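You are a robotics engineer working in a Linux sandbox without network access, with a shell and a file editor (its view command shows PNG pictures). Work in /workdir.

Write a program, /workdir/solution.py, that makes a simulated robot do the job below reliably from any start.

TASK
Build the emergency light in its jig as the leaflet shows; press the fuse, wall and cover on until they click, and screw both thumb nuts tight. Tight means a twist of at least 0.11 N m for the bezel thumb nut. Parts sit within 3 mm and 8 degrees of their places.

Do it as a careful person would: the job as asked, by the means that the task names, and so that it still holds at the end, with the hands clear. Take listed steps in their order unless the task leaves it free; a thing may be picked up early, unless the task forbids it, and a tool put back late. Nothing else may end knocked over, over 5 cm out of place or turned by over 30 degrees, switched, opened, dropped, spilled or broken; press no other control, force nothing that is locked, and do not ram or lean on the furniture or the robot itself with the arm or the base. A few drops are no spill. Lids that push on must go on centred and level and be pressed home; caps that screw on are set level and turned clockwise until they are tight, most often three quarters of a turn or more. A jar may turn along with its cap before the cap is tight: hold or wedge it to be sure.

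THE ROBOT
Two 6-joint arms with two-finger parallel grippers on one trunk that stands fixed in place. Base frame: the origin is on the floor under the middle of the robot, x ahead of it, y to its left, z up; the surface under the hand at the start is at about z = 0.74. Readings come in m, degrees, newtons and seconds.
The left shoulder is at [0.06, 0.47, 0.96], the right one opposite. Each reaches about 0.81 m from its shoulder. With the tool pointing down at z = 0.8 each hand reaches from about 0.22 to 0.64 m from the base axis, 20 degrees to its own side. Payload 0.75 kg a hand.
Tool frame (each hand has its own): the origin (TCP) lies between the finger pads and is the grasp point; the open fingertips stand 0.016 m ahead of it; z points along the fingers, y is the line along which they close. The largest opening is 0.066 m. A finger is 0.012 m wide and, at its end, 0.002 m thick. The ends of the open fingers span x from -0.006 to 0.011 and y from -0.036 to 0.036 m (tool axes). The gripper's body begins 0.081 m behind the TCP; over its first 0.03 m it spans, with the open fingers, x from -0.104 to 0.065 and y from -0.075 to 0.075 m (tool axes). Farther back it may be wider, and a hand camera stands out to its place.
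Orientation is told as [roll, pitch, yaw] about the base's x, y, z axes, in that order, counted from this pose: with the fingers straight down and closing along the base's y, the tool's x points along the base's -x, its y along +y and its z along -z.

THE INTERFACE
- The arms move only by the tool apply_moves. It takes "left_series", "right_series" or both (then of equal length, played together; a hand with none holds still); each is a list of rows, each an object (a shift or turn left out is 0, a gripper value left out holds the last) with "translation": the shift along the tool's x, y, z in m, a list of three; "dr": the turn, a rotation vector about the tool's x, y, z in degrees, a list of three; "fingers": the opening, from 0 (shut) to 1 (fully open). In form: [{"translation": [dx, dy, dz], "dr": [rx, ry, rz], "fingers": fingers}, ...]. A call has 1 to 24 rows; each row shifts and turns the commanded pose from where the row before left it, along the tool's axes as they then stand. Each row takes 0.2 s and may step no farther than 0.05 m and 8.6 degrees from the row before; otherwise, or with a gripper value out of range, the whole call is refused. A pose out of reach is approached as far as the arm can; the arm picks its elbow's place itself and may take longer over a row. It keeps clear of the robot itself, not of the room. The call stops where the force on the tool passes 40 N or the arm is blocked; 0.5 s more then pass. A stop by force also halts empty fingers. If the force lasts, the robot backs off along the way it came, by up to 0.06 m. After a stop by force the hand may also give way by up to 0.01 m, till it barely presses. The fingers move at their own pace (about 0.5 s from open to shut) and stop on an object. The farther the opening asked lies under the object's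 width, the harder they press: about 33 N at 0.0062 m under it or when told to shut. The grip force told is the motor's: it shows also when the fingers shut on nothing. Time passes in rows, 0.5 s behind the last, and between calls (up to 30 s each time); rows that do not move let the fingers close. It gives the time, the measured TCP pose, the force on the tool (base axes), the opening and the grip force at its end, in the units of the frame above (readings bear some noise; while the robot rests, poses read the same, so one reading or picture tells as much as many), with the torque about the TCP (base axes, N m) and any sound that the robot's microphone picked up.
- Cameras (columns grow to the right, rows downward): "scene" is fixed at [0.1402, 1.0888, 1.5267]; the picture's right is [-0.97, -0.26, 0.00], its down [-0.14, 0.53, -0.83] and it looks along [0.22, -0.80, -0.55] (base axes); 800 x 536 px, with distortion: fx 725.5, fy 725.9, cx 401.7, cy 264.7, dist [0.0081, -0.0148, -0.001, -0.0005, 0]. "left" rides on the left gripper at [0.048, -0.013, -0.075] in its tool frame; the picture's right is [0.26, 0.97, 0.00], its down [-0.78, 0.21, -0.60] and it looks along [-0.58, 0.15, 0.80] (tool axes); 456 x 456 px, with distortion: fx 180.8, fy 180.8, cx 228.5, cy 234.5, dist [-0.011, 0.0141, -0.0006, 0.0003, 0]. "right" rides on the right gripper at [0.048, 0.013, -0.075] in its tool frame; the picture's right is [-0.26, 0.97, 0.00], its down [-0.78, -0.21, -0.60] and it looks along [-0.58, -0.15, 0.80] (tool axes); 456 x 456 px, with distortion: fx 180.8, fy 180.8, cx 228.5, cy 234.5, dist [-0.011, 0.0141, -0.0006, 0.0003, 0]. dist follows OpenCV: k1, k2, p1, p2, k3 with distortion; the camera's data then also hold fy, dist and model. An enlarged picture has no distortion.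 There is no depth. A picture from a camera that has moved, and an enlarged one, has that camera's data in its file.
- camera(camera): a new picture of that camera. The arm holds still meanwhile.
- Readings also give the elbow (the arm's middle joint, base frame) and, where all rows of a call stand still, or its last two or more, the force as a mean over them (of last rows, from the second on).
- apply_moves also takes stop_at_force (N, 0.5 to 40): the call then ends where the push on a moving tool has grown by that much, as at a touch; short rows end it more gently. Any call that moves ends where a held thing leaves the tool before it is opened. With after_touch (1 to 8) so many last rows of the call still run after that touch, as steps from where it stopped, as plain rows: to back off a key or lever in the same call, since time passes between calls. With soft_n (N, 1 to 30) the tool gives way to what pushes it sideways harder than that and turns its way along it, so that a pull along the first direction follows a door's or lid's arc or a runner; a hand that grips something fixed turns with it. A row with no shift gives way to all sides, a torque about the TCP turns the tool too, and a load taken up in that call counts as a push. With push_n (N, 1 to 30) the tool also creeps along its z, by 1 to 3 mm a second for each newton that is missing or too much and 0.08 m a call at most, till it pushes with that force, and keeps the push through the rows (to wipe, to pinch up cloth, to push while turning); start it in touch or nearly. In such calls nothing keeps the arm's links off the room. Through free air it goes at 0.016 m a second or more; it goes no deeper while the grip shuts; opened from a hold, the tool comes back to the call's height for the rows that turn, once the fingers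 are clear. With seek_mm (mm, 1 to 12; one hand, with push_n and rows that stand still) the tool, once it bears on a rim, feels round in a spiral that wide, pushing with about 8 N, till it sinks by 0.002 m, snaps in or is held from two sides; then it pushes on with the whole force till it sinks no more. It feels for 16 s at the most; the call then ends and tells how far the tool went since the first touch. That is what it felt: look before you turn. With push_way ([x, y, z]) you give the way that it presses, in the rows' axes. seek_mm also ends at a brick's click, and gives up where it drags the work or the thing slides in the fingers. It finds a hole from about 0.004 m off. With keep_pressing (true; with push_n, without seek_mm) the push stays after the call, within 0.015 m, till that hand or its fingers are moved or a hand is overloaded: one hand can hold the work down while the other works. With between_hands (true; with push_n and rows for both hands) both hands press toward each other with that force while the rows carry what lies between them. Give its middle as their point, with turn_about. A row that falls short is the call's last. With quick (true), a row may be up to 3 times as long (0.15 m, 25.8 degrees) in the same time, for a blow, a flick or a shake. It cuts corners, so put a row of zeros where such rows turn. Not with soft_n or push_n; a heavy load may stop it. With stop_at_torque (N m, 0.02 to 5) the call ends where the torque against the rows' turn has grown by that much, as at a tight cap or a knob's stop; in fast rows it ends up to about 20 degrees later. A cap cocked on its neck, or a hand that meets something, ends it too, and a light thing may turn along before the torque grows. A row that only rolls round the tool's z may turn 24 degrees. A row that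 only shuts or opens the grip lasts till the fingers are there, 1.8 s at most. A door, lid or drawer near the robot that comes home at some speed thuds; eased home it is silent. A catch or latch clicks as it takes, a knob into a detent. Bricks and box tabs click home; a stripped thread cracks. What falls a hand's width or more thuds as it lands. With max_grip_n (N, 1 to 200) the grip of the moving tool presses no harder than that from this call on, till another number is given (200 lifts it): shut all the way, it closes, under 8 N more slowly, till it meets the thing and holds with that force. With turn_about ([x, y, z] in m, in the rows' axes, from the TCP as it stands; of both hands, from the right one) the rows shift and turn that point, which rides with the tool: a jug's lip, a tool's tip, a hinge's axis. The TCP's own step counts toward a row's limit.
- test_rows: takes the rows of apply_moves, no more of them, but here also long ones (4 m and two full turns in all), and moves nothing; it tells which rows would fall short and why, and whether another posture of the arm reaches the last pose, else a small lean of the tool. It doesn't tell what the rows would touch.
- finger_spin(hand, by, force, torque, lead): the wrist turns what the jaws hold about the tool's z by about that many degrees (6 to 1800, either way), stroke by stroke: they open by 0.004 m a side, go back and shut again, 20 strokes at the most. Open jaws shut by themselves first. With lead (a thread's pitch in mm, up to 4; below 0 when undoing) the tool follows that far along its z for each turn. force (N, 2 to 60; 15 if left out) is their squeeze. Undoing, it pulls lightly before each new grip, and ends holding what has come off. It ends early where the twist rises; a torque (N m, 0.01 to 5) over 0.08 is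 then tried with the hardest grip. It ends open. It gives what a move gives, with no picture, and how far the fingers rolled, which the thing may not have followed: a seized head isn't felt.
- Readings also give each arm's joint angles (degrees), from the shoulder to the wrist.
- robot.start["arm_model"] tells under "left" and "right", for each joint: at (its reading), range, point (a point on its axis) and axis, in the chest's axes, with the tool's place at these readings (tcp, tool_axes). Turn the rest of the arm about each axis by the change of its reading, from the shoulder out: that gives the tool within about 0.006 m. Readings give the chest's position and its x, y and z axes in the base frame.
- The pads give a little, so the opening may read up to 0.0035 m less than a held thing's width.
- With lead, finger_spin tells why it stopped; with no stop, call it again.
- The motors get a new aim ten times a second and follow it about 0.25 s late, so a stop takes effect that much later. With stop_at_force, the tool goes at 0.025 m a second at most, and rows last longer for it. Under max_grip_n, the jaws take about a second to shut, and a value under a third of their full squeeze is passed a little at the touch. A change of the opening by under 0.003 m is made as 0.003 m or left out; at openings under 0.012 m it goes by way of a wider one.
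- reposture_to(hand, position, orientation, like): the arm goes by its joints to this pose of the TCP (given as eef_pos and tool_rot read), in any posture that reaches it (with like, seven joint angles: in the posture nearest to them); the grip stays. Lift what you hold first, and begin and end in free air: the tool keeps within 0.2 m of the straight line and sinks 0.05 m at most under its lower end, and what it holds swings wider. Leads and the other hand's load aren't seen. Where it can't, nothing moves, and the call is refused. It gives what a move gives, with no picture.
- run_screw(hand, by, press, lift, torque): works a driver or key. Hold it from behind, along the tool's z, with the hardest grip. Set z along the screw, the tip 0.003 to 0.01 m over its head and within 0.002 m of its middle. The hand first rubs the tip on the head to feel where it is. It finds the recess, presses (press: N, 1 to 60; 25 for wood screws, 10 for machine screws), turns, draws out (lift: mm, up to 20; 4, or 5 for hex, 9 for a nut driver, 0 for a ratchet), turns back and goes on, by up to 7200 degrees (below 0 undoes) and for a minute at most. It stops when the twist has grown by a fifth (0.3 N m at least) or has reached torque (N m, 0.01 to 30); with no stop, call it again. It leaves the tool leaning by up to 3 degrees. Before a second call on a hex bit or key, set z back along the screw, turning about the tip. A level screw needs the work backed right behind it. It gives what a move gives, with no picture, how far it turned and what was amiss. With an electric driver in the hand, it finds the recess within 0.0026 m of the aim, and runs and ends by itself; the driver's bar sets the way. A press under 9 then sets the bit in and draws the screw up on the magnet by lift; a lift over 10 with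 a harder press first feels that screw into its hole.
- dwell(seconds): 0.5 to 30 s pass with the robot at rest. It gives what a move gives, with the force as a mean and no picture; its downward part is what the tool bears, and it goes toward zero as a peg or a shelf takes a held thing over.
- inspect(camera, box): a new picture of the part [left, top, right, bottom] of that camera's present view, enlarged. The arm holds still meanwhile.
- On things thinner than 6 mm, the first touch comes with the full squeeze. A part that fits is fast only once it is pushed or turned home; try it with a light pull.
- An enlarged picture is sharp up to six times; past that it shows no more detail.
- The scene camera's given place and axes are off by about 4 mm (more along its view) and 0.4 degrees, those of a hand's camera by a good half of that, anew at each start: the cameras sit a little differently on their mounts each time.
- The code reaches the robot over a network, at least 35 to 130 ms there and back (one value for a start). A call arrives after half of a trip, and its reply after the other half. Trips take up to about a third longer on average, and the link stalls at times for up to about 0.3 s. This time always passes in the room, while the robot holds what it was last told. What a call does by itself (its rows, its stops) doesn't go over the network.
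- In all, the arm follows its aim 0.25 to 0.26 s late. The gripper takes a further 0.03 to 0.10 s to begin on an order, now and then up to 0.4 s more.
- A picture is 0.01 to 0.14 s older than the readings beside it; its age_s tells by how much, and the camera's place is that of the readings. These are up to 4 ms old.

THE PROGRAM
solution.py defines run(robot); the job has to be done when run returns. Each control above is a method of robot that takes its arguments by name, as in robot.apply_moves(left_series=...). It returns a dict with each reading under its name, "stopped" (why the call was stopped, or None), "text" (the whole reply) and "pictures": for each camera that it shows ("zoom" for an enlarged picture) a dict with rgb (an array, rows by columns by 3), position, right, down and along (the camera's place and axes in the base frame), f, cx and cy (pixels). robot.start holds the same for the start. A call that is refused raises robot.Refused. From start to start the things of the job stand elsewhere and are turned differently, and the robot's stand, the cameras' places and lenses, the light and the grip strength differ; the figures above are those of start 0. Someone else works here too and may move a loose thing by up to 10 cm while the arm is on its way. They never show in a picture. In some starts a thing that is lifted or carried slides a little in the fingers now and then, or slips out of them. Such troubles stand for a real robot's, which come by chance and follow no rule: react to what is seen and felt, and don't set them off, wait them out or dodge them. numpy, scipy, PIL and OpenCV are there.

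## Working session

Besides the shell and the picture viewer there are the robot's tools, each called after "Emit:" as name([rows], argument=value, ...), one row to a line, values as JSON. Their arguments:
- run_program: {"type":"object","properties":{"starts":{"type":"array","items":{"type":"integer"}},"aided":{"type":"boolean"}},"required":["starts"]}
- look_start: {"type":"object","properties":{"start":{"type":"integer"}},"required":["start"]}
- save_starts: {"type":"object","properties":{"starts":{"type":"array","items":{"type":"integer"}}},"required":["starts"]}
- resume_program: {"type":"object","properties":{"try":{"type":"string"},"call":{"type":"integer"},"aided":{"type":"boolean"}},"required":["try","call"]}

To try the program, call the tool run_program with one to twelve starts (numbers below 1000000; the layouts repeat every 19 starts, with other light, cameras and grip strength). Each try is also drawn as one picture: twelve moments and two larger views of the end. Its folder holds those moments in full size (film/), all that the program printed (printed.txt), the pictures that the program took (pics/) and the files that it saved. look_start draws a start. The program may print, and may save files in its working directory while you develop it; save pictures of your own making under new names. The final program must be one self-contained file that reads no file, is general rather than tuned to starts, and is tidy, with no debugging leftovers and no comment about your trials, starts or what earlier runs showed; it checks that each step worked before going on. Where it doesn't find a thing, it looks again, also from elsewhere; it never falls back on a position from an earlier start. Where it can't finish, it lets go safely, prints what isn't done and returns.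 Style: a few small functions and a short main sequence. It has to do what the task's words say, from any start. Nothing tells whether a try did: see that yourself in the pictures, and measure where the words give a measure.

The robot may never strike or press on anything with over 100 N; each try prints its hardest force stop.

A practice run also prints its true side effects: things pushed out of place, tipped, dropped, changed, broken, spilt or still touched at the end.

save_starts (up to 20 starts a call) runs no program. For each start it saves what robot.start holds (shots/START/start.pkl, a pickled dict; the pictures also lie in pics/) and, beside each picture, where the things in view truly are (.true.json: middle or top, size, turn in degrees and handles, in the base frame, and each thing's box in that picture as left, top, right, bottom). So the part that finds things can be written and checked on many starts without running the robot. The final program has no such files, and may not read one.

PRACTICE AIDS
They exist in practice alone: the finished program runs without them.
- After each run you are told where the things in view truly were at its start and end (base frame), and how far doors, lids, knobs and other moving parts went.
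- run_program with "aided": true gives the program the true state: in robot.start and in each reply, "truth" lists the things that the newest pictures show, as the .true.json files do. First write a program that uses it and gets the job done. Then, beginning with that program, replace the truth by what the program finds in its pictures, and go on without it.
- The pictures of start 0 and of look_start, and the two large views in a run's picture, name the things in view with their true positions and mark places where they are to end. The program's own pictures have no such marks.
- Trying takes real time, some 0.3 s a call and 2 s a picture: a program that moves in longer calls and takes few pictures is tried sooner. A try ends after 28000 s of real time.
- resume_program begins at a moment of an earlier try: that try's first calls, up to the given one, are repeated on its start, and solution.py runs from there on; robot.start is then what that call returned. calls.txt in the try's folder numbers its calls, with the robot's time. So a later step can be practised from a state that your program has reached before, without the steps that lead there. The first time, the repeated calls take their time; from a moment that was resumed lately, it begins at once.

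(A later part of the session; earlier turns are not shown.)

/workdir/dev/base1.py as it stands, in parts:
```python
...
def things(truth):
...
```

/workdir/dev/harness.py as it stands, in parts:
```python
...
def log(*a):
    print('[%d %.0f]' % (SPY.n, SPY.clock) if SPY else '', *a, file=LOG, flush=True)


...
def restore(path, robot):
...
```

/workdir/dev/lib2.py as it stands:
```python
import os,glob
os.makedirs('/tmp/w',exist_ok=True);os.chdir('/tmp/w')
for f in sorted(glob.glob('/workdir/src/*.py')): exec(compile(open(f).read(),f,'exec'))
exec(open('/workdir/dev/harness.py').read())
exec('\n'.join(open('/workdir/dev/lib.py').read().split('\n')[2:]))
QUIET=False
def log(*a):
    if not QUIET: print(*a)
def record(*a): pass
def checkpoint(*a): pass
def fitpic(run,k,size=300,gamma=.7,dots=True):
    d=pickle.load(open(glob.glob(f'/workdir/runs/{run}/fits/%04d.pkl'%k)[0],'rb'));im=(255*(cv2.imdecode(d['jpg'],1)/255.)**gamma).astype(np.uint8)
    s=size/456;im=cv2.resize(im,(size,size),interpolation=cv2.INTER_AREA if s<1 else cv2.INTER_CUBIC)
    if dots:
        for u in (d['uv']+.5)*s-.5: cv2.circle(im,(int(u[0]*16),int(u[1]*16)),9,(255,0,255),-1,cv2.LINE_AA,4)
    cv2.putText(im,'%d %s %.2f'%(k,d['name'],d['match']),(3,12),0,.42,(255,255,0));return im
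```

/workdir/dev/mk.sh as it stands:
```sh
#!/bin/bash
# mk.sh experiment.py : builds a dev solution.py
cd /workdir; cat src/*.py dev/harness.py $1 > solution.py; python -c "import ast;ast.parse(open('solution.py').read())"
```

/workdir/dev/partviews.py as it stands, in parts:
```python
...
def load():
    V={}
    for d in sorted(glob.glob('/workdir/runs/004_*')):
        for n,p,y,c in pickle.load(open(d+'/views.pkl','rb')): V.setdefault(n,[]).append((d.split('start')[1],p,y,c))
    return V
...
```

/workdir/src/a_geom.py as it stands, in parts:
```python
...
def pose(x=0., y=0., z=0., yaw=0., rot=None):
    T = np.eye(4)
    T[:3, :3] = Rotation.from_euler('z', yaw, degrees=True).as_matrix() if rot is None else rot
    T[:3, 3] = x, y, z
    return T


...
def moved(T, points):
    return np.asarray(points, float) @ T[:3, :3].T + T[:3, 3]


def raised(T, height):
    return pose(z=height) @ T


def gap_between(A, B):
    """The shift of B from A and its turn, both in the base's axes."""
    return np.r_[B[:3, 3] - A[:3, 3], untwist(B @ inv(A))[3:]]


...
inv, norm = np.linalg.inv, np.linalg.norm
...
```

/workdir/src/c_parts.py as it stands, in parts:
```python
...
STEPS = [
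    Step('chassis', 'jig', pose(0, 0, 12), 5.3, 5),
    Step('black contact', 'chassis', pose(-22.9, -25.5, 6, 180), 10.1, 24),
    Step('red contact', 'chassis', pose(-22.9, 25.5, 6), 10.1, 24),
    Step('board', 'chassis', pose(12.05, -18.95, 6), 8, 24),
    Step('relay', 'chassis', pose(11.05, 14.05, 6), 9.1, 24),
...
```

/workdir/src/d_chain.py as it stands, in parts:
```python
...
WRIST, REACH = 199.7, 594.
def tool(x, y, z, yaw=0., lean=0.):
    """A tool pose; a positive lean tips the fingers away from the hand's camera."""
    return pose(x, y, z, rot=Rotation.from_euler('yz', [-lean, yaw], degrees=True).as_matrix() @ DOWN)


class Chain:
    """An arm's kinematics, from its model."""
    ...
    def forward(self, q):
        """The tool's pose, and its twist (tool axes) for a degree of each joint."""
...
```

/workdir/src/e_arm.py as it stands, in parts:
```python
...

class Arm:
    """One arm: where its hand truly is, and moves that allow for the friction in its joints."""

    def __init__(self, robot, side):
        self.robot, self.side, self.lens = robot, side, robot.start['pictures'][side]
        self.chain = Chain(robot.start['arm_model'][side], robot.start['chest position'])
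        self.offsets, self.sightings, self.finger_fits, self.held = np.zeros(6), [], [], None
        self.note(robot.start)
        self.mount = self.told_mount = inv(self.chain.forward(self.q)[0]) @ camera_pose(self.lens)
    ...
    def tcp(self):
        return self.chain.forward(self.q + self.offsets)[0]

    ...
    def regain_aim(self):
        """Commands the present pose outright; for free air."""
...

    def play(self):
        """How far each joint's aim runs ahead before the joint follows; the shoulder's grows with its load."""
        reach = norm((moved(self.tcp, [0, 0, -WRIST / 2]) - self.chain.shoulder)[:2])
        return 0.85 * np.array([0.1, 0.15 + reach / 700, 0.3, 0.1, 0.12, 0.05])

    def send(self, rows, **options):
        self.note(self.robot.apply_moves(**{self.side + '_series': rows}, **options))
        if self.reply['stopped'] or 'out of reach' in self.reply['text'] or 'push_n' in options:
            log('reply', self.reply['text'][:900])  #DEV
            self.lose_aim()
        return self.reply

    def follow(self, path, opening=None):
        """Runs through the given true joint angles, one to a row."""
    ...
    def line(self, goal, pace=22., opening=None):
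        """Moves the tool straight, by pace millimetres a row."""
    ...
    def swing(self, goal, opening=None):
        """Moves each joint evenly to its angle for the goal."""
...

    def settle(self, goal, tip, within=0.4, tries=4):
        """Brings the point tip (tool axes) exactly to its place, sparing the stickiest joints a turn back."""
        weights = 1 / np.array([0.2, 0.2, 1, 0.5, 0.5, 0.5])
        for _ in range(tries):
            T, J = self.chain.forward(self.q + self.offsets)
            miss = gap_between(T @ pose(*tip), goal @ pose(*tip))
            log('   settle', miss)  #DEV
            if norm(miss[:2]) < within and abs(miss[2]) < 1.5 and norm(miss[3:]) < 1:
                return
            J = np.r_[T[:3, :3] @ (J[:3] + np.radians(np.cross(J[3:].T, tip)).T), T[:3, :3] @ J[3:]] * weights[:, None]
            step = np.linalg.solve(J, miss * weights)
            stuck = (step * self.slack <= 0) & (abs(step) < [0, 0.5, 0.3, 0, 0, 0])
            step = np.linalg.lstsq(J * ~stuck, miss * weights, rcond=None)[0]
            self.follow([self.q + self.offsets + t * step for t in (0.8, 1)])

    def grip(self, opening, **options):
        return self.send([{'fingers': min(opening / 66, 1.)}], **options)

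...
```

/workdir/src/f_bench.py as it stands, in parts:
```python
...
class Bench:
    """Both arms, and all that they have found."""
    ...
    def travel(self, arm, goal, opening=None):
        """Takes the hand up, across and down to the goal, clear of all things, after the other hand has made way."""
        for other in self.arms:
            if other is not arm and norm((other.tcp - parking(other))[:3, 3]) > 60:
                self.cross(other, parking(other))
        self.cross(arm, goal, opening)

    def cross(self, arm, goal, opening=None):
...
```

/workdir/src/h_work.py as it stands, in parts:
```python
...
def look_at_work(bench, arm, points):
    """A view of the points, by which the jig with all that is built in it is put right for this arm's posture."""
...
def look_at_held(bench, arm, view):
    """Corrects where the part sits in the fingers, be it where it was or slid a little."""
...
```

View /tmp/a.png

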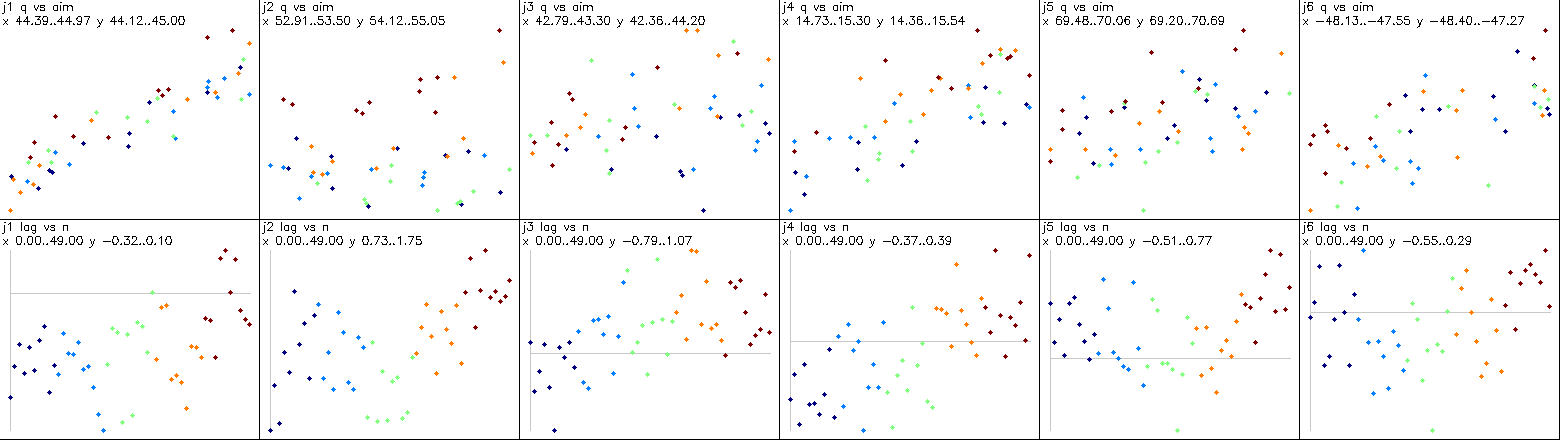

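```bash
cd /workdir && cat > dev/an12.py <<'E'
exec(open('/workdir/dev/lib2.py').read())
D,c=pickle.load(open('/workdir/runs/012_start0/d.pkl','rb'));ch=Chain.__new__(Chain);vars(ch).update(c)
for a,b in zip(D,D[1:]):
    if b[0] in('j1','z','j15'):
        ja=np.array(b[7])[ch.used]-np.array(a[7])[ch.used]
        A,B=ch.forward(a[2])[0],ch.forward(b[2])[0]
        print('%-4s'%b[0],'daim',b[1]-a[1],'dja',ja,'dT',gap_between(A,B),'F',b[4])
E
timeout 100 python dev/an12.py
```

```text
j1   daim [ 0.05 -0.    0.    0.   -0.   -0.  ] dja [ 0.   0.   0.4  0.  -0.1  0. ] dT [-0.4  -0.6  -1.6  -0.1   0.1  -0.07] F [14.3, 15.3, 0.5]
j1   daim [ 0.05 -0.    0.    0.   -0.   -0.  ] dja [0. 0. 0. 0. 0. 0.] dT [-0.  -0.1 -0.   0.  -0.  -0. ] F [14.0, 14.1, 0.0]
j1   daim [ 0.05 -0.    0.    0.   -0.   -0.  ] dja [ 0.  -0.1  0.2  0.  -0.1  0. ] dT [-0.3  -0.2  -0.9   0.    0.09  0.03] F [15.9, 15.5, 0.2]
j1   daim [ 0.05 -0.    0.    0.   -0.   -0.  ] dja [ 0.   0.   0.   0.2  0.  -0.5] dT [-0.4   0.4   0.2   0.1  -0.1   0.37] F [10.7, 10.4, -1.5]
j1   daim [ 0.05 -0.    0.    0.   -0.   -0.  ] dja [0. 0. 0. 0. 0. 0.] dT [ 0.   0.   0.2 -0.   0.   0. ] F [10.0, 9.7, -1.0]
j1   daim [ 0.05 -0.    0.    0.   -0.   -0.  ] dja [0. 0. 0. 0. 0. 0.] dT [-0.1  0.1  0.1 -0.   0.   0. ] F [8.7, 8.0, -1.6]
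j1   daim [ 0.05 -0.    0.    0.   -0.   -0.  ] dja [ 0.   0.   0.3  0.  -0.1  0. ] dT [-0.3  -0.5  -1.1  -0.1   0.1  -0.07] F [15.4, 15.8, 0.9]
j1   daim [ 0.05 -0.    0.    0.   -0.   -0.  ] dja [0.1 0.  0.  0.  0.  0. ] dT [-0.6  0.7  0.1 -0.   0.   0.1] F [5.7, 5.9, -2.7]
j1   daim [ 0.05 -0.    0.    0.   -0.   -0.  ] dja [ 0.  -0.1  0.   0.   0.   0. ] dT [-0.6  0.5  0.3 -0.   0.   0.1] F [5.3, 5.3, -2.0]
j1   daim [ 0.05 -0.    0.    0.   -0.   -0.  ] dja [0.1 0.  0.  0.  0.  0.1] dT [-0.5  0.5  0.1  0.1 -0.  -0. ] F [5.0, 4.1, -2.4]
j1   daim [ 0.05 -0.    0.    0.   -0.   -0.  ] dja [0. 0. 0. 0. 0. 0.] dT [ 0.   0.1  0.2 -0.   0.   0. ] F [5.0, 5.6, -3.1]
j1   daim [ 0.05 -0.    0.    0.   -0.   -0.  ] dja [ 0.1  0.  -0.1  0.   0.   0.1] dT [-0.8  0.6  0.2  0.  -0.  -0. ] F [3.2, 2.1, -2.0]
j1   daim [ 0.05 -0.    0.    0.   -0.   -0.  ] dja [0. 0. 0. 0. 0. 0.] dT [-0.2  0.4  0.3 -0.   0.   0. ] F [3.6, 3.3, -2.0]
j1   daim [ 0.05 -0.    0.    0.   -0.   -0.  ] dja [ 0.   0.   0.   0.2  0.  -0.4] dT [-0.3  0.5  0.3  0.2 -0.   0.4] F [8.9, 9.7, -1.7]
j1   daim [ 0.05 -0.    0.    0.   -0.   -0.  ] dja [ 0.  -0.1  0.   0.   0.   0. ] dT [-0.  -0.   0.1  0.  -0.  -0. ] F [7.0, 8.3, -2.4]
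z    daim [ 0.    0.02  0.15  0.02 -0.17 -0.05] dja [0.  0.  0.1 0.  0.  0. ] dT [ 0.   0.   0.2 -0.   0.   0. ] F [10.4, 9.8, 0.1]
z    daim [ 0.    0.02  0.15  0.02 -0.16 -0.05] dja [ 0.   0.   0.   0.  -0.1  0. ] dT [ 0.2   0.3   0.1   0.1  -0.09 -0.03] F [12.7, 11.9, -0.2]
z    daim [ 0.    0.02  0.15  0.02 -0.16 -0.05] dja [ 0.   0.   0.   0.  -0.1  0. ] dT [-0.  -0.   0.1  0.  -0.   0. ] F [7.9, 6.8, 0.5]
z    daim [ 0.    0.02  0.14  0.02 -0.16 -0.05] dja [ 0.   0.   0.   0.  -0.1  0. ] dT [ 0.3   0.3   0.3   0.1  -0.09 -0.03] F [8.5, 9.3, 0.7]
z    daim [ 0.    0.03  0.14  0.02 -0.16 -0.05] dja [ 0.1  0.   0.3  0.  -0.3  0. ] dT [-0.2   0.1  -1.2  -0.   -0.09 -0.03] F [11.8, 11.8, 1.4]
z    daim [ 0.    0.03  0.14  0.02 -0.16 -0.05] dja [ 0.   0.   0.1  0.1 -0.2 -0.1] dT [ 0.   0.2 -0.7 -0.   0.  -0. ] F [11.5, 11.3, 0.4]
z    daim [ 0.    0.03  0.14  0.02 -0.16 -0.05] dja [ 0.  -0.1  0.2  0.  -0.2 -0.1] dT [-0.1  -0.   -0.8   0.1  -0.09  0.07] F [10.1, 9.9, 0.5]
z    daim [ 0.    0.03  0.14  0.02 -0.16 -0.05] dja [ 0.   0.   0.   0.  -0.2  0. ] dT [ 0.1  0.4  0.   0.1 -0.   0. ] F [10.3, 9.5, 2.6]
z    daim [ 0.    0.03  0.14  0.02 -0.16 -0.05] dja [ 0.   0.   0.1  0.   0.  -0.1] dT [-0.3 -0.1 -0.4 -0.1  0.   0.1] F [4.5, 4.2, 0.5]
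z    daim [ 0.    0.03  0.13  0.02 -0.16 -0.05] dja [ 0.   0.   0.9  0.1 -0.5 -0.2] dT [-0.9  -0.7  -4.3  -0.1   0.09  0.03] F [12.2, 12.1, 2.6]
z    daim [ 0.    0.03  0.13  0.02 -0.16 -0.05] dja [0. 0. 0. 0. 0. 0.] dT [-0.   -0.   -0.    0.    0.09  0.03] F [0.2, 0.7, -1.1]
z    daim [ 0.    0.03  0.13  0.02 -0.16 -0.05] dja [0. 0. 0. 0. 0. 0.] dT [ 0.    0.    0.1  -0.   -0.09 -0.03] F [1.9, 1.8, -1.2]
z    daim [ 0.    0.03  0.13  0.02 -0.16 -0.05] dja [ 0.   0.   0.   0.  -0.1  0. ] dT [ 0.1  0.1  0.1  0.  -0.  -0. ] F [3.3, 3.4, 0.6]
z    daim [ 0.    0.03  0.13  0.02 -0.16 -0.05] dja [ 0.   0.   0.   0.  -0.3 -0.1] dT [ 0.7   0.4   0.2   0.2  -0.19  0.03] F [7.6, 7.5, 0.9]
z    daim [ 0.    0.03  0.13  0.02 -0.15 -0.05] dja [ 0.   0.   0.2  0.  -0.2 -0.1] dT [ 0.   0.2 -1.3  0.1  0.   0. ] F [6.1, 7.1, 0.8]
z    daim [ 0.    0.04  0.12  0.02 -0.15 -0.05] dja [ 0.   0.   0.   0.  -0.1  0. ] dT [ 0.1  -0.   -0.    0.   -0.09 -0.03] F [3.2, 3.3, 1.3]
j15  daim [ 0.05 -0.    0.    0.    0.1  -0.  ] dja [ 0.1  0.   0.1  0.  -0.1  0. ] dT [-0.6  0.3 -0.2  0.  -0.   0.1] F [5.5, 5.6, 2.4]
j15  daim [ 0.05 -0.    0.    0.    0.1  -0.  ] dja [ 0.1  0.1 -0.4  0.   0.8  0. ] dT [-1.3   0.1   0.1  -0.3   0.37  0.23] F [-13.5, -13.6, 0.8]
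j15  daim [ 0.05 -0.    0.    0.    0.1  -0.  ] dja [0. 0. 0. 0. 0. 0.] dT [-0.1  0.  -0.1 -0.   0.   0. ] F [-7.5, -6.7, 1.8]
j15  daim [ 0.05 -0.    0.    0.    0.1  -0.  ] dja [0.1 0.  0.  0.  0.  0. ] dT [-1.   0.3  0.   0.  -0.   0.1] F [4.5, 5.6, 1.6]
j15  daim [ 0.05 -0.    0.    0.    0.1  -0.  ] dja [0.  0.1 0.  0.  0.  0. ] dT [-0.1 -0.  -0.2  0.  -0.  -0. ] F [4.0, 4.5, 2.4]
j15  daim [ 0.05 -0.    0.    0.    0.1  -0.  ] dja [ 0.1 -0.1  0.7  0.  -0.3  0. ] dT [-2.6  -0.4  -4.   -0.4   0.28  0.1 ] F [9.0, 7.6, 0.3]
j15  daim [ 0.05 -0.    0.    0.    0.1  -0.  ] dja [ 0.   0.   0.3  0.  -0.1  0. ] dT [-0.5  -0.5  -1.3  -0.    0.09 -0.07] F [9.9, 9.8, 0.9]
j15  daim [ 0.05 -0.    0.    0.    0.1  -0.  ] dja [ 0.   0.  -0.1  0.1  0.5 -0.1] dT [-1.   -0.6   0.5  -0.2   0.28  0.2 ] F [-8.2, -9.5, -1.6]
j15  daim [ 0.05 -0.    0.    0.    0.1  -0.  ] dja [ 0.   0.  -0.1  0.   0.   0. ] dT [-0.   0.1  0.1  0.  -0.   0.1] F [-6.4, -5.9, -1.3]
j15  daim [ 0.05 -0.    0.    0.    0.1  -0.  ] dja [0.1 0.  0.  0.  0.  0. ] dT [-0.4  0.4  0.  -0.   0.   0. ] F [3.6, 4.9, 0.6]
j15  daim [ 0.05 -0.    0.    0.    0.1  -0.  ] dja [ 0.1  0.   0.   0.  -0.1  0. ] dT [-0.4  0.6  0.1  0.  -0.   0.1] F [4.5, 4.6, -0.1]
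j15  daim [ 0.05 -0.    0.    0.    0.1  -0.  ] dja [ 0.2  0.  -0.6 -0.2  0.9  0. ] dT [-1.9  1.   3.  -0.2 -0.   0.4] F [-4.0, -3.9, 1.6]
```

```bash
cd /workdir && cat > dev/exp7.py <<'E'
LIMIT=500
def dev_run(robot):
    bench,shots,_=restore('/workdir/runs/008_start0/ck_shots.pkl',robot)
    arm=bench.arms[1];D=[]
    bench.travel(arm,tool(400,-470,900,0,0),20)
    def rec(tag):
        r=arm.reply;D.append((tag,r['right_eef_pos'],r['right_tool_rot'],r['right_joint angles'],r['right_ft_force'],r['right_moment']))
    for tag,row,n in [('rz',{'dr':[0,0,.1]},22),('ty',{'translation':[0,.0002,0]},26),('tx',{'translation':[.0002,0,0]},26),('ry',{'dr':[0,.1,0]},22),('rx',{'dr':[.1,0,0]},22)]:
        arm.send([{k:[20*x for x in v] for k,v in row.items()}]*2);rec(tag+'0')
        for k in range(n): arm.send([row]);rec(tag)
    pickle.dump(D,open('d.pkl','wb'))
E
dev/mk.sh dev/exp7.py
```

```text
(no output)
```

Emit:
resume_program(try="008_start0", call=92)

```text
start 0: the program ran to its end; ended at 204 s after 125 calls; force stops 0; side effects: none; picture: runs/016_start0/film.png
truly, at the start (base frame, m): light chassis middle [0.346, 0.35, 0.759], turned -90.0 degrees; heat sink middle [0.335, 0.009, 0.75], turned -120.0 degrees; lamp lens middle [0.412, 0.204, 0.75], turned -90.0 degrees; reflector cup middle [0.49, 0.236, 0.756], turned -90.0 degrees; led module middle [0.639, 0.294, 0.748], turned 173.0 degrees; reflector cup middle [0.575, -0.04, 0.752], turned 43.0 degrees; led module middle [0.549, 0.195, 0.752], turned 0.0 degrees; lens bezel middle [0.538, -0.22, 0.75], turned -84.0 degrees; red battery contact middle [0.376, -0.154, 0.763], turned -84.0 degrees; black battery contact middle [0.308, -0.161, 0.763], turned -84.0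 degrees; changeover relay middle [0.321, -0.217, 0.762], turned -84.0 degrees; charger board middle [0.384, -0.21, 0.757], turned -84.0 degrees; capacitor middle [0.327, -0.274, 0.757], turned -84.0 degrees; switch panel middle [0.46, -0.165, 0.761], turned -84.0 degrees; housing wall middle [0.454, 0.35, 0.772], turned -90.0 degrees; lamp cover middle [0.562, 0.35, 0.785], turned -90.0 degrees
truly, at the end (base frame, m): light chassis middle [0.346, 0.35, 0.759], turned -90.0 degrees; heat sink middle [0.335, 0.009, 0.75], turned -120.0 degrees; lamp lens middle [0.412, 0.204, 0.75], turned -90.0 degrees; reflector cup middle [0.49, 0.236, 0.756], turned -90.0 degrees; led module middle [0.639, 0.294, 0.748], turned 173.0 degrees; reflector cup middle [0.575, -0.04, 0.752], turned 43.0 degrees; led module middle [0.549, 0.195, 0.752], turned 0.0 degrees; lens bezel middle [0.538, -0.22, 0.75], turned -84.0 degrees; black battery contact middle [0.308, -0.161, 0.763], turned -84.0 degrees; changeover relay middle [0.321, -0.217, 0.762], turned -84.0 degrees; charger board middle [0.384, -0.21, 0.757], turned -84.0 degrees; capacitor middle [0.327, -0.274, 0.757], turned -84.0 degrees; socket panel middle [0.464, -0.237, 0.761], turned -84.0 degrees; housing wall middle [0.454, 0.35, 0.772], turned -90.0 degrees; lamp cover middle [0.562, 0.35, 0.785], turned -90.0 degrees; cartridge fuse middle [0.332, -0.326, 0.756], turned -84.0 degrees
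END calls 217 clock 204.0 real 48 cpu 1
```

```bash
cd /workdir && python - <<'E'
import pickle,numpy as np
np.set_printoptions(precision=2,suppress=True,linewidth=200)
D=pickle.load(open('runs/016_start0/d.pkl','rb'))
for tag in ['rz','ty','tx','ry','rx']:
    d0=[d for d in D if d[0]==tag+'0'][0];S=[d for d in D if d[0]==tag]
    print(tag,d0[1:4])
    P=(np.array([d[1] for d in S])-d0[1])*1000;R=np.array([d[2] for d in S])-d0[2];J=np.array([d[3] for d in S])-d0[3];F=np.array([d[4] for d in S])
    f=lambda a:' '.join('%.1f'%x for x in a)
    for n,a in zip(['x','y','z','roll','pitch','yaw','j1','j2','-','j3','j4','j5','j6'],np.c_[P,R,J].T):
        if abs(a).max()>.25: print('  ',n,f(a))
E
```

```text
rz ([0.395, -0.467, 0.8964], [-0.2, 1.2, -4.5], [0.6, 4.8, 0.0, 117.0, -0.1, 59.5, 5.1])
   x 0.4 0.5 0.7 1.2 1.3 1.4 1.5 1.5 1.6 1.6 1.6 1.6 1.6 1.7 1.8 1.8 1.8 1.9 1.9 2.0 2.1 2.1
   y -0.1 0.2 0.2 0.2 0.2 0.2 0.2 0.2 0.3 0.3 0.3 0.3 0.3 0.3 0.3 -0.3 0.0 0.0 0.0 0.0 0.1 0.1
   pitch -0.1 -0.1 -0.1 -0.3 -0.3 -0.3 -0.3 -0.3 -0.3 -0.3 -0.3 -0.3 -0.3 -0.3 -0.3 -0.4 -0.4 -0.4 -0.4 -0.4 -0.4 -0.4
   yaw -0.6 -0.7 -0.7 -0.7 -0.7 -0.7 -0.7 -0.8 -1.3 -1.3 -1.3 -1.3 -1.3 -1.4 -1.4 -2.5 -2.5 -2.5 -2.4 -2.4 -2.5 -2.7
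   j5 -0.1 -0.1 -0.1 -0.2 -0.2 -0.3 -0.3 -0.3 -0.3 -0.3 -0.3 -0.3 -0.3 -0.3 -0.3 -0.3 -0.3 -0.3 -0.3 -0.3 -0.3 -0.4
   j6 0.7 0.8 0.8 0.8 0.8 0.8 0.8 0.8 1.3 1.3 1.3 1.3 1.3 1.3 1.3 2.6 2.6 2.6 2.6 2.6 2.6 2.8
ty ([0.397, -0.4594, 0.8961], [-0.3, 0.8, -7.4], [1.9, 4.9, 0.0, 116.8, -0.2, 59.1, 9.3])
   x 0.0 0.1 0.2 0.2 0.3 0.4 0.3 0.4 0.5 0.6 0.6 0.7 0.7 0.7 0.8 0.9 0.9 0.9 1.0 1.0 1.1 1.1 1.1 1.0 1.1 1.1
   y 0.5 0.5 0.5 0.5 0.5 0.5 0.4 1.7 1.7 1.8 1.8 1.8 1.8 2.3 2.3 3.2 3.2 3.8 3.8 3.9 3.9 3.9 3.9 4.5 4.5 4.5
   z 0.0 0.1 0.1 0.4 0.4 0.4 -0.2 -0.2 -0.2 -0.2 -0.2 -0.2 -0.2 -0.3 -0.3 -0.3 -0.3 -0.2 -0.2 -0.2 -0.2 -0.2 -0.2 -0.4 -0.4 -0.4
   j1 0.1 0.1 0.1 0.1 0.1 0.1 0.1 0.2 0.2 0.3 0.3 0.3 0.3 0.4 0.4 0.5 0.5 0.6 0.6 0.6 0.6 0.6 0.6 0.7 0.7 0.7
   j6 0.1 0.1 0.1 0.1 0.1 0.1 0.1 0.2 0.2 0.2 0.2 0.2 0.2 0.4 0.4 0.5 0.5 0.6 0.6 0.6 0.6 0.6 0.6 0.7 0.7 0.7
tx ([0.3915, -0.454, 0.8926], [-0.4, 1.4, -7.4], [2.8, 4.8, 0.0, 117.8, -0.1, 58.9, 10.2])
   x -0.7 -0.8 -0.9 -1.0 -1.1 -1.1 -1.2 -1.3 -2.0 -2.1 -2.2 -3.5 -3.6 -3.7 -3.7 -3.8 -3.8 -3.8 -4.0 -4.0 -4.2 -4.3 -4.4 -4.5 -4.5 -4.8
   y 0.2 0.2 0.2 0.2 0.2 0.6 0.6 0.6 0.8 0.9 0.9 1.1 1.1 1.1 1.1 1.1 1.1 1.1 1.0 1.0 1.0 1.0 1.0 1.0 0.9 1.1
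   z 0.0 0.0 0.0 0.0 0.1 -0.2 -0.2 -0.1 -1.2 -1.2 -1.2 -0.5 -0.5 -0.5 -0.5 -0.4 0.0 0.0 0.1 0.1 0.4 0.4 0.4 0.4 0.2 0.4
   j1 0.1 0.1 0.1 0.1 0.1 0.1 0.1 0.2 0.2 0.2 0.2 0.2 0.2 0.2 0.2 0.2 0.2 0.2 0.2 0.2 0.2 0.2 0.2 0.2 0.2 0.3
   j2 -0.1 -0.1 -0.2 -0.2 -0.2 -0.2 -0.2 -0.2 -0.3 -0.3 -0.3 -0.5 -0.5 -0.5 -0.5 -0.5 -0.6 -0.6 -0.7 -0.7 -0.8 -0.8 -0.8 -0.8 -0.8 -0.9
   j3 0.1 0.2 0.2 0.2 0.2 0.3 0.3 0.4 0.6 0.6 0.6 0.8 0.8 0.9 0.9 0.9 0.9 0.9 0.9 0.9 1.0 1.0 1.0 1.0 1.1 1.1
   j5 0.0 0.0 0.0 0.0 0.0 -0.2 -0.2 -0.2 -0.3 -0.3 -0.3 -0.3 -0.3 -0.3 -0.3 -0.3 -0.3 -0.3 -0.3 -0.3 -0.3 -0.3 -0.3 -0.3 -0.3 -0.4
   j6 0.0 0.0 0.0 0.1 0.1 0.1 0.1 0.1 0.2 0.2 0.2 0.2 0.2 0.2 0.2 0.2 0.2 0.2 0.2 0.2 0.2 0.2 0.2 0.2 0.2 0.3
ry ([0.3841, -0.4512, 0.8965], [-0.4, 4.7, -7.3], [3.1, 5.1, 0.0, 116.7, 0.5, 62.9, 10.1])
   x 0.2 -0.1 0.0 0.2 -0.2 -0.1 -0.4 -0.4 -0.2 0.4 0.1 0.2 -0.1 0.0 0.1 0.2 0.2 0.4 0.5 0.4 0.5 0.2
   y -0.3 -0.2 -0.2 -0.2 -0.2 -0.2 -0.3 -0.3 -0.3 -0.2 -0.2 -0.2 -0.1 -1.0 -1.0 -1.0 -1.0 -1.0 -1.0 -1.0 -1.0 -1.0
   z -0.1 -0.7 -0.7 -0.6 -0.9 -0.8 -1.1 -1.0 -1.0 -1.2 -1.1 -1.0 -0.1 -0.3 -0.2 -0.2 -0.2 -0.1 -0.1 -0.1 0.0 0.0
   pitch 0.0 0.3 0.3 0.3 0.5 0.5 0.8 0.8 0.8 1.0 1.1 1.1 1.3 1.4 1.4 1.4 1.7 1.7 1.7 1.9 1.9 2.1
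   j1 -0.1 -0.1 -0.1 -0.1 -0.1 -0.1 -0.1 -0.1 -0.1 -0.1 -0.1 -0.1 -0.1 -0.2 -0.2 -0.2 -0.5 -0.5 -0.5 -0.5 -0.5 -0.5
   j2 0.0 0.2 0.2 0.2 0.4 0.4 0.5 0.5 0.5 0.8 0.8 0.8 0.8 0.9 0.9 0.9 1.1 1.1 1.1 1.2 1.2 1.3
   j3 -0.1 -0.2 -0.2 -0.2 -0.3 -0.3 -0.4 -0.5 -0.5 -0.8 -0.8 -0.8 -1.0 -1.1 -1.1 -1.1 -1.3 -1.3 -1.4 -1.5 -1.5 -1.6
   j4 0.0 0.0 0.0 0.0 0.0 0.0 0.0 0.0 0.0 0.0 0.0 0.0 0.0 0.0 0.0 0.1 0.5 0.5 0.5 0.5 0.5 0.5
   j5 0.1 0.3 0.3 0.3 0.5 0.5 0.7 0.8 0.8 1.1 1.2 1.2 1.6 1.6 1.6 1.6 1.9 1.9 1.9 2.1 2.2 2.4
   j6 -0.1 -0.1 -0.1 -0.1 -0.1 -0.1 -0.1 -0.1 -0.1 -0.1 -0.1 -0.1 -0.1 -0.2 -0.2 -0.2 -0.7 -0.7 -0.7 -0.7 -0.7 -0.7
rx ([0.385, -0.4513, 0.8959], [-4.2, 7.1, -7.5], [4.8, 7.2, 0.0, 114.3, -2.8, 66.4, 13.4])
   x 0.1 0.3 0.4 0.2 0.2 0.3 0.6 0.6 0.6 0.6 0.6 0.6 0.4 0.4 0.5 0.5 0.6 0.6 0.9 0.9 0.7 0.5
   y -0.1 -0.1 -0.1 -1.1 -1.2 -1.2 -1.7 -1.5 -1.5 -1.5 -1.3 -1.2 -0.8 -0.8 -0.9 -0.6 -0.5 -0.5 0.2 0.2 -0.7 -0.4
   z 0.0 0.1 0.1 0.3 0.3 0.3 0.3 0.4 0.4 0.4 0.5 0.5 0.4 0.4 0.4 0.5 0.3 0.3 0.7 0.6 0.7 0.7
   roll 0.0 0.0 0.0 -0.2 -0.2 -0.2 -0.6 -0.7 -0.7 -0.7 -1.0 -1.0 -1.2 -1.2 -1.3 -1.5 -1.5 -1.5 -1.7 -1.8 -2.0 -2.0
   pitch -0.1 -0.1 -0.1 -0.1 -0.1 -0.1 -0.2 -0.2 -0.2 -0.2 -0.2 -0.2 -0.3 -0.3 -0.3 -0.3 -0.3 -0.3 -0.4 -0.4 -0.4 -0.4
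   j1 0.0 0.0 0.0 0.0 0.0 0.0 0.2 0.3 0.3 0.3 0.4 0.4 0.6 0.6 0.6 0.8 0.9 0.9 1.1 1.1 1.1 1.2
   j3 0.0 -0.1 -0.1 -0.1 -0.1 -0.1 -0.1 -0.1 -0.2 -0.2 -0.2 -0.2 -0.2 -0.2 -0.2 -0.2 -0.2 -0.3 -0.3 -0.3 -0.3 -0.3
   j4 0.0 0.0 0.0 -0.2 -0.3 -0.3 -0.7 -0.8 -0.8 -0.8 -1.0 -1.0 -1.3 -1.3 -1.3 -1.5 -1.6 -1.6 -1.8 -1.8 -2.1 -2.1
   j5 0.0 0.0 0.0 0.1 0.1 0.1 0.1 0.1 0.1 0.1 0.2 0.2 0.2 0.2 0.3 0.3 0.3 0.3 0.3 0.3 0.3 0.3
   j6 0.0 0.0 0.0 0.1 0.1 0.1 0.3 0.5 0.5 0.5 0.8 0.8 1.1 1.1 1.1 1.5 1.5 1.5 1.5 1.5 1.7 1.7
```

```bash
cd /workdir && cat > dev/exp8.py <<'E'
LIMIT=500
def dev_run(robot):
    bench=Bench(robot)
    arm=bench.arms[1];D=[]
    arm.regain_aim();arm.swing(tool(400,-470,950,0,0),20)
    def rec(tag):
        r=arm.reply;D.append((tag,r['right_eef_pos'],r['right_tool_rot'],r['right_joint angles'],r['right_ft_force'],r['right_moment'],r['clock']))
    for tag,rows,n,o in [('a',[{'dr':[0,0,.1]}],50,{}),('b',[{'dr':[0,0,.5]}],24,{}),('c',[{'dr':[0,0,2]}],14,{}),('d',[{'dr':[0,0,-.1]},{},{},{}],30,{}),('e',[{'dr':[0,0,-.1]}],30,{'quick':True}),
          ('f',[{'dr':[0,0,-.1]}],30,{'stop_at_force':40}),('g',[{'dr':[0,0,3]},{'dr':[0,0,-3]}],14,{})]:
        rec(tag+'0')
        for k in range(n): arm.send(rows,**o);rec(tag)
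    pickle.dump(D,open('d.pkl','wb'))
E
dev/mk.sh dev/exp8.py
```

```text
(no output)
```

Emit:
run_program(starts=[0])

```text
start 0: the program ran to its end; ended at 171 s after 194 calls; force stops 0; side effects: none; picture: runs/017_start0/film.png
truly, at the start (base frame, m): light chassis middle [0.346, 0.35, 0.759], turned -90.0 degrees; heat sink middle [0.335, 0.009, 0.75], turned -120.0 degrees; lamp lens middle [0.412, 0.204, 0.75], turned -90.0 degrees; reflector cup middle [0.49, 0.236, 0.756], turned -90.0 degrees; led module middle [0.639, 0.294, 0.748], turned 173.0 degrees; reflector cup middle [0.575, -0.04, 0.752], turned 43.0 degrees; led module middle [0.549, 0.195, 0.752], turned 0.0 degrees; lens bezel middle [0.538, -0.22, 0.75], turned -84.0 degrees; red battery contact middle [0.376, -0.154, 0.763], turned -84.0 degrees; black battery contact middle [0.308, -0.161, 0.763], turned -84.0 degrees; changeover relay middle [0.321, -0.217, 0.762], turned -84.0 degrees; charger board middle [0.384, -0.21, 0.757], turned -84.0 degrees; capacitor middle [0.327, -0.274, 0.757], turned -84.0 degrees; switch panel middle [0.46, -0.165, 0.761], turned -84.0 degrees; housing wall middle [0.454, 0.35, 0.772], turned -90.0 degrees; lamp cover middle [0.562, 0.35, 0.785], turned -90.0 degrees
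truly, at the end (base frame, m): light chassis middle [0.346, 0.35, 0.759], turned -90.0 degrees; heat sink middle [0.335, 0.009, 0.75], turned -120.0 degrees; lamp lens middle [0.412, 0.204, 0.75], turned -90.0 degrees; reflector cup middle [0.49, 0.236, 0.756], turned -90.0 degrees; led module middle [0.639, 0.294, 0.748], turned 173.0 degrees; reflector cup middle [0.575, -0.04, 0.752], turned 43.0 degrees; led module middle [0.549, 0.195, 0.752], turned 0.0 degrees; lens bezel middle [0.538, -0.22, 0.75], turned -84.0 degrees; red battery contact middle [0.376, -0.154, 0.763], turned -84.0 degrees; black battery contact middle [0.308, -0.161, 0.763], turned -84.0 degrees; changeover relay middle [0.321, -0.217, 0.762], turned -84.0 degrees; charger board middle [0.384, -0.21, 0.757], turned -84.0 degrees; capacitor middle [0.327, -0.274, 0.757], turned -84.0 degrees; switch panel middle [0.46, -0.165, 0.761], turned -84.0 degrees; socket panel middle [0.464, -0.237, 0.761], turned -84.0 degrees; housing wall middle [0.454, 0.35, 0.772], turned -90.0 degrees
END calls 194 clock 171.4 real 87 cpu 1
```

```bash
cd /workdir && python - <<'E'
import pickle,numpy as np
np.set_printoptions(precision=2,suppress=True,linewidth=200)
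D=pickle.load(open('runs/017_start0/d.pkl','rb'))
for tag,st in zip('abcdefg',[.1,.5,2,-.1,-.1,-.1,0]):
    d0=[d for d in D if d[0]==tag+'0'][0];S=[d for d in D if d[0]==tag]
    print(tag,d0[2:4])
    J=np.array([d[3] for d in S]);M=np.array([d[5] for d in S])
    f=lambda a,k=1:' '.join('%.*f'%(k,x) for x in a)
    print('  j6',f(J[:,6]));print('  lag',f(J[:,6]-d0[3][6]-st*np.arange(1,len(S)+1)));print('  Mz',f(100*M[:,2],0))
E
```

```text
a ([0.0, 0.3, -0.1], [0.2, 0.7, 0.0, 111.3, 0.0, 68.3, 0.3])
  j6 0.1 0.1 0.1 0.1 0.5 0.5 0.5 0.5 0.8 0.8 0.8 0.8 1.2 1.2 1.2 1.2 1.5 1.5 1.5 2.0 2.0 2.0 2.0 2.6 2.6 2.6 2.6 2.6 2.6 2.6 2.7 2.7 2.9 3.3 3.3 3.3 3.9 3.9 4.0 4.0 4.0 4.0 4.0 4.0 4.0 4.0 4.0 5.1 5.1 5.1
  lag -0.3 -0.4 -0.5 -0.6 -0.3 -0.4 -0.5 -0.6 -0.4 -0.5 -0.6 -0.7 -0.4 -0.5 -0.6 -0.7 -0.5 -0.6 -0.7 -0.3 -0.4 -0.5 -0.6 -0.1 -0.2 -0.3 -0.4 -0.5 -0.6 -0.7 -0.7 -0.8 -0.7 -0.4 -0.5 -0.6 -0.1 -0.2 -0.2 -0.3 -0.4 -0.5 -0.6 -0.7 -0.8 -0.9 -1.0 -0.0 -0.1 -0.2
  Mz -5 -5 -5 -3 -1 3 -6 -3 -1 -3 0 -3 -5 -4 -2 -2 -4 -3 -1 -6 -2 0 -2 -1 -5 0 -1 1 6 3 6 6 3 -1 -1 -4 0 -3 0 -2 5 7 7 6 5 4 9 -1 -4 -4
b ([-0.3, 0.1, -4.9], [0.1, 0.0, 0.0, 111.8, -0.3, 68.4, 5.1])
  j6 5.2 5.7 6.6 6.6 6.7 7.5 8.5 8.6 9.2 9.8 9.9 11.0 11.2 11.9 11.9 12.3 13.5 13.5 14.7 14.7 14.9 16.0 16.2 16.8
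  lag -0.4 -0.4 0.0 -0.5 -0.9 -0.6 -0.1 -0.5 -0.4 -0.3 -0.7 -0.1 -0.4 -0.2 -0.7 -0.8 -0.1 -0.6 0.1 -0.4 -0.7 -0.1 -0.4 -0.3
  Mz 4 6 -2 -6 7 7 -2 4 5 -2 7 -2 6 -1 6 6 1 5 -1 -3 9 -1 7 4
c ([-0.1, 0.0, -16.9], [0.0, -0.1, 0.0, 111.8, -0.1, 68.4, 16.8])
  j6 18.8 20.4 22.5 24.8 26.3 28.7 30.4 32.9 34.6 36.9 38.6 40.6 42.8 44.5
  lag 0.0 -0.4 -0.3 0.0 -0.5 -0.1 -0.4 0.1 -0.2 0.1 -0.2 -0.2 -0.0 -0.3
  Mz -1 4 7 7 6 -2 6 -3 9 -2 2 4 0 7
d ([-0.1, -0.1, -44.5], [0.0, -0.1, 0.0, 111.8, -0.1, 68.3, 44.5])
  j6 44.5 44.5 44.5 44.5 44.5 44.5 44.5 44.0 44.0 44.0 43.9 43.9 43.9 43.8 43.8 43.8 43.3 43.1 43.1 43.1 43.1 43.0 43.0 43.0 42.3 42.3 42.3 42.3 42.3 42.1
  lag 0.1 0.2 0.3 0.4 0.5 0.6 0.7 0.3 0.4 0.5 0.5 0.6 0.7 0.7 0.8 0.9 0.5 0.4 0.5 0.6 0.7 0.7 0.8 0.9 0.3 0.4 0.5 0.6 0.7 0.6
  Mz 5 3 4 5 2 -4 -7 0 2 2 7 5 1 -8 -8 -5 2 3 6 1 -4 -5 -4 -3 2 4 6 6 4 -7
e ([0.0, -0.2, -42.2], [-0.1, -0.3, 0.0, 112.0, -0.1, 68.2, 42.1])
  j6 42.1 42.1 42.1 41.6 41.5 41.5 41.4 41.4 41.4 41.4 40.8 40.8 40.8 40.7 40.5 40.5 40.5 40.5 40.5 40.0 39.9 39.9 39.9 39.7 39.7 39.7 39.7 39.1 39.1 39.1
  lag 0.1 0.2 0.3 -0.1 -0.1 -0.0 -0.0 0.1 0.2 0.3 -0.2 -0.1 -0.0 0.0 -0.1 -0.0 0.1 0.2 0.3 -0.1 -0.1 -0.0 0.1 0.0 0.1 0.2 0.3 -0.2 -0.1 0.0
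  Mz -5 -4 -7 3 4 2 -1 -3 -5 -4 2 2 0 0 -7 -7 -5 -7 -6 -1 4 -1 1 -9 -3 -5 -5 4 0 2
f ([0.2, -0.2, -39.2], [-0.1, -0.3, 0.0, 112.0, 0.0, 68.1, 39.1])
  j6 39.1 38.9 38.9 38.9 38.9 38.3 38.3 38.3 38.1 38.1 38.1 38.1 38.1 37.6 37.6 37.5 37.5 37.5 36.9 36.9 36.9 36.9 36.9 36.9 36.9 36.8 36.8 36.2 36.2 36.2
  lag 0.1 -0.0 0.1 0.2 0.3 -0.2 -0.1 -0.0 -0.1 0.0 0.1 0.2 0.3 -0.1 0.0 -0.0 0.1 0.2 -0.3 -0.2 -0.1 -0.0 0.1 0.2 0.3 0.3 0.4 -0.1 0.0 0.1
  Mz 1 -7 -4 -6 -5 -2 0 2 -5 -5 -4 -8 -2 5 -3 -6 -1 -4 5 5 0 4 4 -7 -8 -4 -7 1 1 2
g ([0.0, -0.2, -36.2], [0.0, -0.4, 0.0, 111.9, -0.1, 68.3, 36.2])
  j6 36.5 35.9 35.7 35.8 35.9 36.1 35.9 36.0 36.3 36.1 36.4 36.2 36.0 35.9
  lag 0.3 -0.3 -0.5 -0.4 -0.3 -0.1 -0.3 -0.2 0.1 -0.1 0.2 0.0 -0.2 -0.3
  Mz -7 4 2 3 6 4 2 2 -6 3 -7 -2 2 2
```

```bash
cd /workdir && grep -n "CHECKPOINT\|PLAN" runs/009_start0/log.txt | cut -c1-200; python - <<'E'
s=open('src/e_arm.py').read()
old=s[s.index("    def play(self):"):s.index("    def send(self")]
new='''    def play(self):
        """How far each joint's aim runs ahead before the joint follows; the shoulder's grows with its load."""
        reach = norm((moved(self.tcp, [0, 0, -WRIST / 2]) - self.chain.shoulder)[:2])
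        return np.array([0.09, 0.13 + reach / 820, 0.2, 0.18, 0.18, 0.2])

'''
s=s.replace(old,new)
old=s[s.index("    def settle(self"):s.index("    def grip(self")]
new='''    def motions(self, tip):
        """The pose of the point tip (tool axes), and its shift and turn (base axes) for a degree of each joint."""
        T, J = self.chain.forward(self.q + self.offsets)
        return T @ pose(*tip), np.r_[T[:3, :3] @ (J[:3] + np.radians(np.cross(J[3:].T, tip)).T), T[:3, :3] @ J[3:]]

    def settle(self, goal, tip, within=0.5, tries=4, size=30., skew=False):
        """Brings the point tip (tool axes) to its place. Joints slip by jerks, so as few as will do are moved."""
        for k in range(tries + 1):
            here, J = self.motions(tip)
            W = np.diag([1, 1, 0.2] + [np.radians(size)] * 3)
            if skew:
                W[:2, 2] = -J[:2, 1] / J[2, 1]
            miss, J = W @ gap_between(here, goal @ pose(*tip)), W @ J
            log('   settle', miss, gap_between(here, goal @ pose(*tip))[2:])  #DEV
            if k == tries or (norm(miss[:2]) < within and norm(miss[2:]) < 1.5 * within):
                return k
            steps = [np.linalg.lstsq(J * used, miss, rcond=None)[0] for used in SOME_JOINTS]
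            step = min(steps, key=lambda step: norm(np.r_[J @ step - miss, norm(J, axis=0) * JERK * (abs(step) > 1e-6)]))
            self.follow([self.q + self.offsets + step * t for t in (0.8, 1)])

'''
s=s.replace(old,new)
s=s.replace("class Arm:","JERK = np.array([0.04, 0.08, 0.3, 0.2, 0.18, 0.2])\nSOME_JOINTS = list(np.ndindex(*[2] * 6))[1:]\n\n\nclass Arm:")
open('src/e_arm.py','w').write(s)
E
cat > dev/exp9.py <<'E'
LIMIT=560
def dev_run(robot):
    bench,_,_=restore('/workdir/runs/009_start0/ck_held_black_contact.pkl',robot)
    arm=[a for a in bench.arms if a.held][0];thing=arm.held;step=STEPS[1]
    seat=lambda h=0: raised(bench.things[step.base].pose @ step.seat, h)
    goal=lambda h: seat(h) @ inv(thing.in_hand)
    def look():
        points = np.r_[moved(arm.tcp @ thing.in_hand, thing.corners), moved(seat(step.entry), thing.corners * [1, 1, 0])]
        look_at_held(bench, arm, look_at_work(bench, arm, points))
    bench.travel(arm, goal(step.drop + 22));look()
    tip=thing.in_hand[:3,3];E=step.entry
    arm.line(goal(E+12));look()
    for rep in range(12):
      for pol in (0,1,2):
        arm.line(goal(E+16));n=0
        if pol==0: arm.line(goal(E+8),10)
        if pol==1:
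            arm.line(goal(E+5),10);n=arm.settle(goal(E+3),tip,.6,4,15)
        if pol==2:
            d=arm.motions(tip)[1][:3,1];d=d/d[2]
            arm.line(pose(*(5*d))@goal(E),10);n=arm.settle(pose(*(4*d))@goal(E-.5),tip,.6,4,15,True)
        pre=gap_between(seat(E),arm.tcp@thing.in_hand)
        if pol==2:
            here,J=arm.motions(tip);dq=(seat(E-3)[2,3]-here[2,3])/J[2,1]
            arm.follow([arm.q+arm.offsets+[0,dq*t,0,0,0,0] for t in (.5,.9,1)])
        else: arm.line(goal(E-3),4)
        mid=gap_between(seat(E),arm.tcp@thing.in_hand)
        arm.line(goal(-4),4)
        end=gap_between(seat(),arm.tcp@thing.in_hand)
        log('RES',pol,n,'pre',pre[:3],'mid',mid[:3],'end',end,'OK' if end[2]<5 else 'FAIL')
      if rep%3==2: arm.line(goal(E+10));look()
E
dev/mk.sh dev/exp9.py
```

```text
71:[92 0] CHECKPOINT chassis call 92
72:[92 0] PLAN chassis left cost 1.3 direct 1.3 lean 10 grasp [-28.15   0.    18.37] 90 to [479.66  16.78 752.  ] -90 stretch [277, 574] room [[8, 8], [8, 8]]
81:[103 145] CHECKPOINT held chassis call 103
98:[118 163] CHECKPOINT black contact call 118
99:[118 163] PLAN black contact right cost 3.2 direct 3.2 lean 30 grasp [ 0.  0. 31.] 0 to [454.73  39.21 757.04] 90 stretch [482, 566] room [[8, 8], [8, 8]]
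108:[131 180] CHECKPOINT held black contact call 131
142:[160 213] CHECKPOINT red contact call 160
143:[169 228] PLAN red contact right cost 0.6 direct inf lean 10 grasp [ 0.    0.   27.87] 90 to [388. -44. 742.] -30 stretch [427, 504] room [[8, 8], [8, 8]]
151:[178 237] CHECKPOINT held red contact call 178
169:[193 254] CHECKPOINT board call 193
170:[193 254] PLAN board right cost 2.2 direct 2.2 lean 25 grasp [-7.   -2.2  16.11] 180 to [461.04   4.65 757.3 ] -91 stretch [379, 561] room [[8, 8], [4, 8]]
179:[204 264] CHECKPOINT held board call 204
198:[221 282] CHECKPOINT relay call 221
199:[221 282] PLAN relay right cost 3.4 direct 3.4 lean 30 grasp [ 0.   0.  14.5] 180 to [494.     5.8  757.39] -91 stretch [311, 570] room [[8, 8], [4, 8]]
208:[232 293] CHECKPOINT held relay call 232
227:[249 312] CHECKPOINT fuse call 249
228:[249 312] PLAN fuse right cost 1.7 direct 1.7 lean 15 grasp [ 0.    0.   14.29] 0 to [464.47 -33.4  758.  ] 89 stretch [294, 558] room [[8, 8], [4, 8]]
237:[260 324] CHECKPOINT held fuse call 260
252:[272 338] CHECKPOINT capacitor call 272
253:[272 338] PLAN capacitor right cost 1.5 direct 1.5 lean 15 grasp [ 0.    0.   14.29] 0 to [493.28 -31.3  757.94] 30 stretch [298, 567] room [[8, 8], [4, 8]]
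261:[281 348] CHECKPOINT held capacitor call 281
```

```bash
cd /workdir && sed -n '129,133p' runs/009_start0/calls.txt
```

```text
129 179.2 s apply_moves
130 179.3 s inspect
131 180.3 s apply_moves
132 181.8 s apply_moves
133 185.4 s apply_moves
```

Emit:
resume_program(try="009_start0", call=131)

```text
start 0: the program ran to its end; ended at 468 s after 229 calls; force stops 0; side effects: el minus is still touched; picture: runs/018_start0/film.png
truly, at the start (base frame, m): light chassis middle [0.346, 0.35, 0.759], turned -90.0 degrees; heat sink middle [0.335, 0.009, 0.75], turned -120.0 degrees; lamp lens middle [0.412, 0.204, 0.75], turned -90.0 degrees; reflector cup middle [0.49, 0.236, 0.756], turned -90.0 degrees; led module middle [0.639, 0.294, 0.748], turned 173.0 degrees; reflector cup middle [0.575, -0.04, 0.752], turned 43.0 degrees; led module middle [0.549, 0.195, 0.752], turned 0.0 degrees; lens bezel middle [0.538, -0.22, 0.75], turned -84.0 degrees; red battery contact middle [0.376, -0.154, 0.763], turned -84.0 degrees; black battery contact middle [0.308, -0.161, 0.763], turned -84.0 degrees; changeover relay middle [0.321, -0.217, 0.762], turned -84.0 degrees; charger board middle [0.384, -0.21, 0.757], turned -84.0 degrees; capacitor middle [0.327, -0.274, 0.757], turned -84.0 degrees; switch panel middle [0.46, -0.165, 0.761], turned -84.0 degrees; housing wall middle [0.454, 0.35, 0.772], turned -90.0 degrees; lamp cover middle [0.562, 0.35, 0.785], turned -90.0 degrees
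truly, at the end (base frame, m): light chassis middle [0.473, 0.019, 0.767], turned -89.0 degrees; heat sink middle [0.335, 0.009, 0.75], turned -120.0 degrees; lamp lens middle [0.412, 0.204, 0.75], turned -90.0 degrees; reflector cup middle [0.49, 0.236, 0.756], turned -90.0 degrees; led module middle [0.639, 0.294, 0.748], turned 173.0 degrees; reflector cup middle [0.575, -0.04, 0.752], turned 43.0 degrees; led module middle [0.549, 0.195, 0.752], turned 0.0 degrees; lens bezel middle [0.538, -0.22, 0.75], turned -84.0 degrees; black battery contact middle [0.454, 0.042, 0.79], turned 90.0 degrees; changeover relay middle [0.321, -0.218, 0.762], turned -84.0 degrees; charger board middle [0.384, -0.211, 0.757], turned -84.0 degrees; capacitor middle [0.327, -0.274, 0.757], turned -84.0 degrees; housing wall middle [0.454, 0.35, 0.772], turned -90.0 degrees; lamp cover middle [0.562, 0.35, 0.785], turned -90.0 degrees; cartridge fuse middle [0.332, -0.326, 0.756], turned -84.0 degrees; bezel thumb nut middle [0.393, -0.271, 0.754], turned -84.0 degrees
END calls 360 clock 467.9 real 263 cpu 4
```

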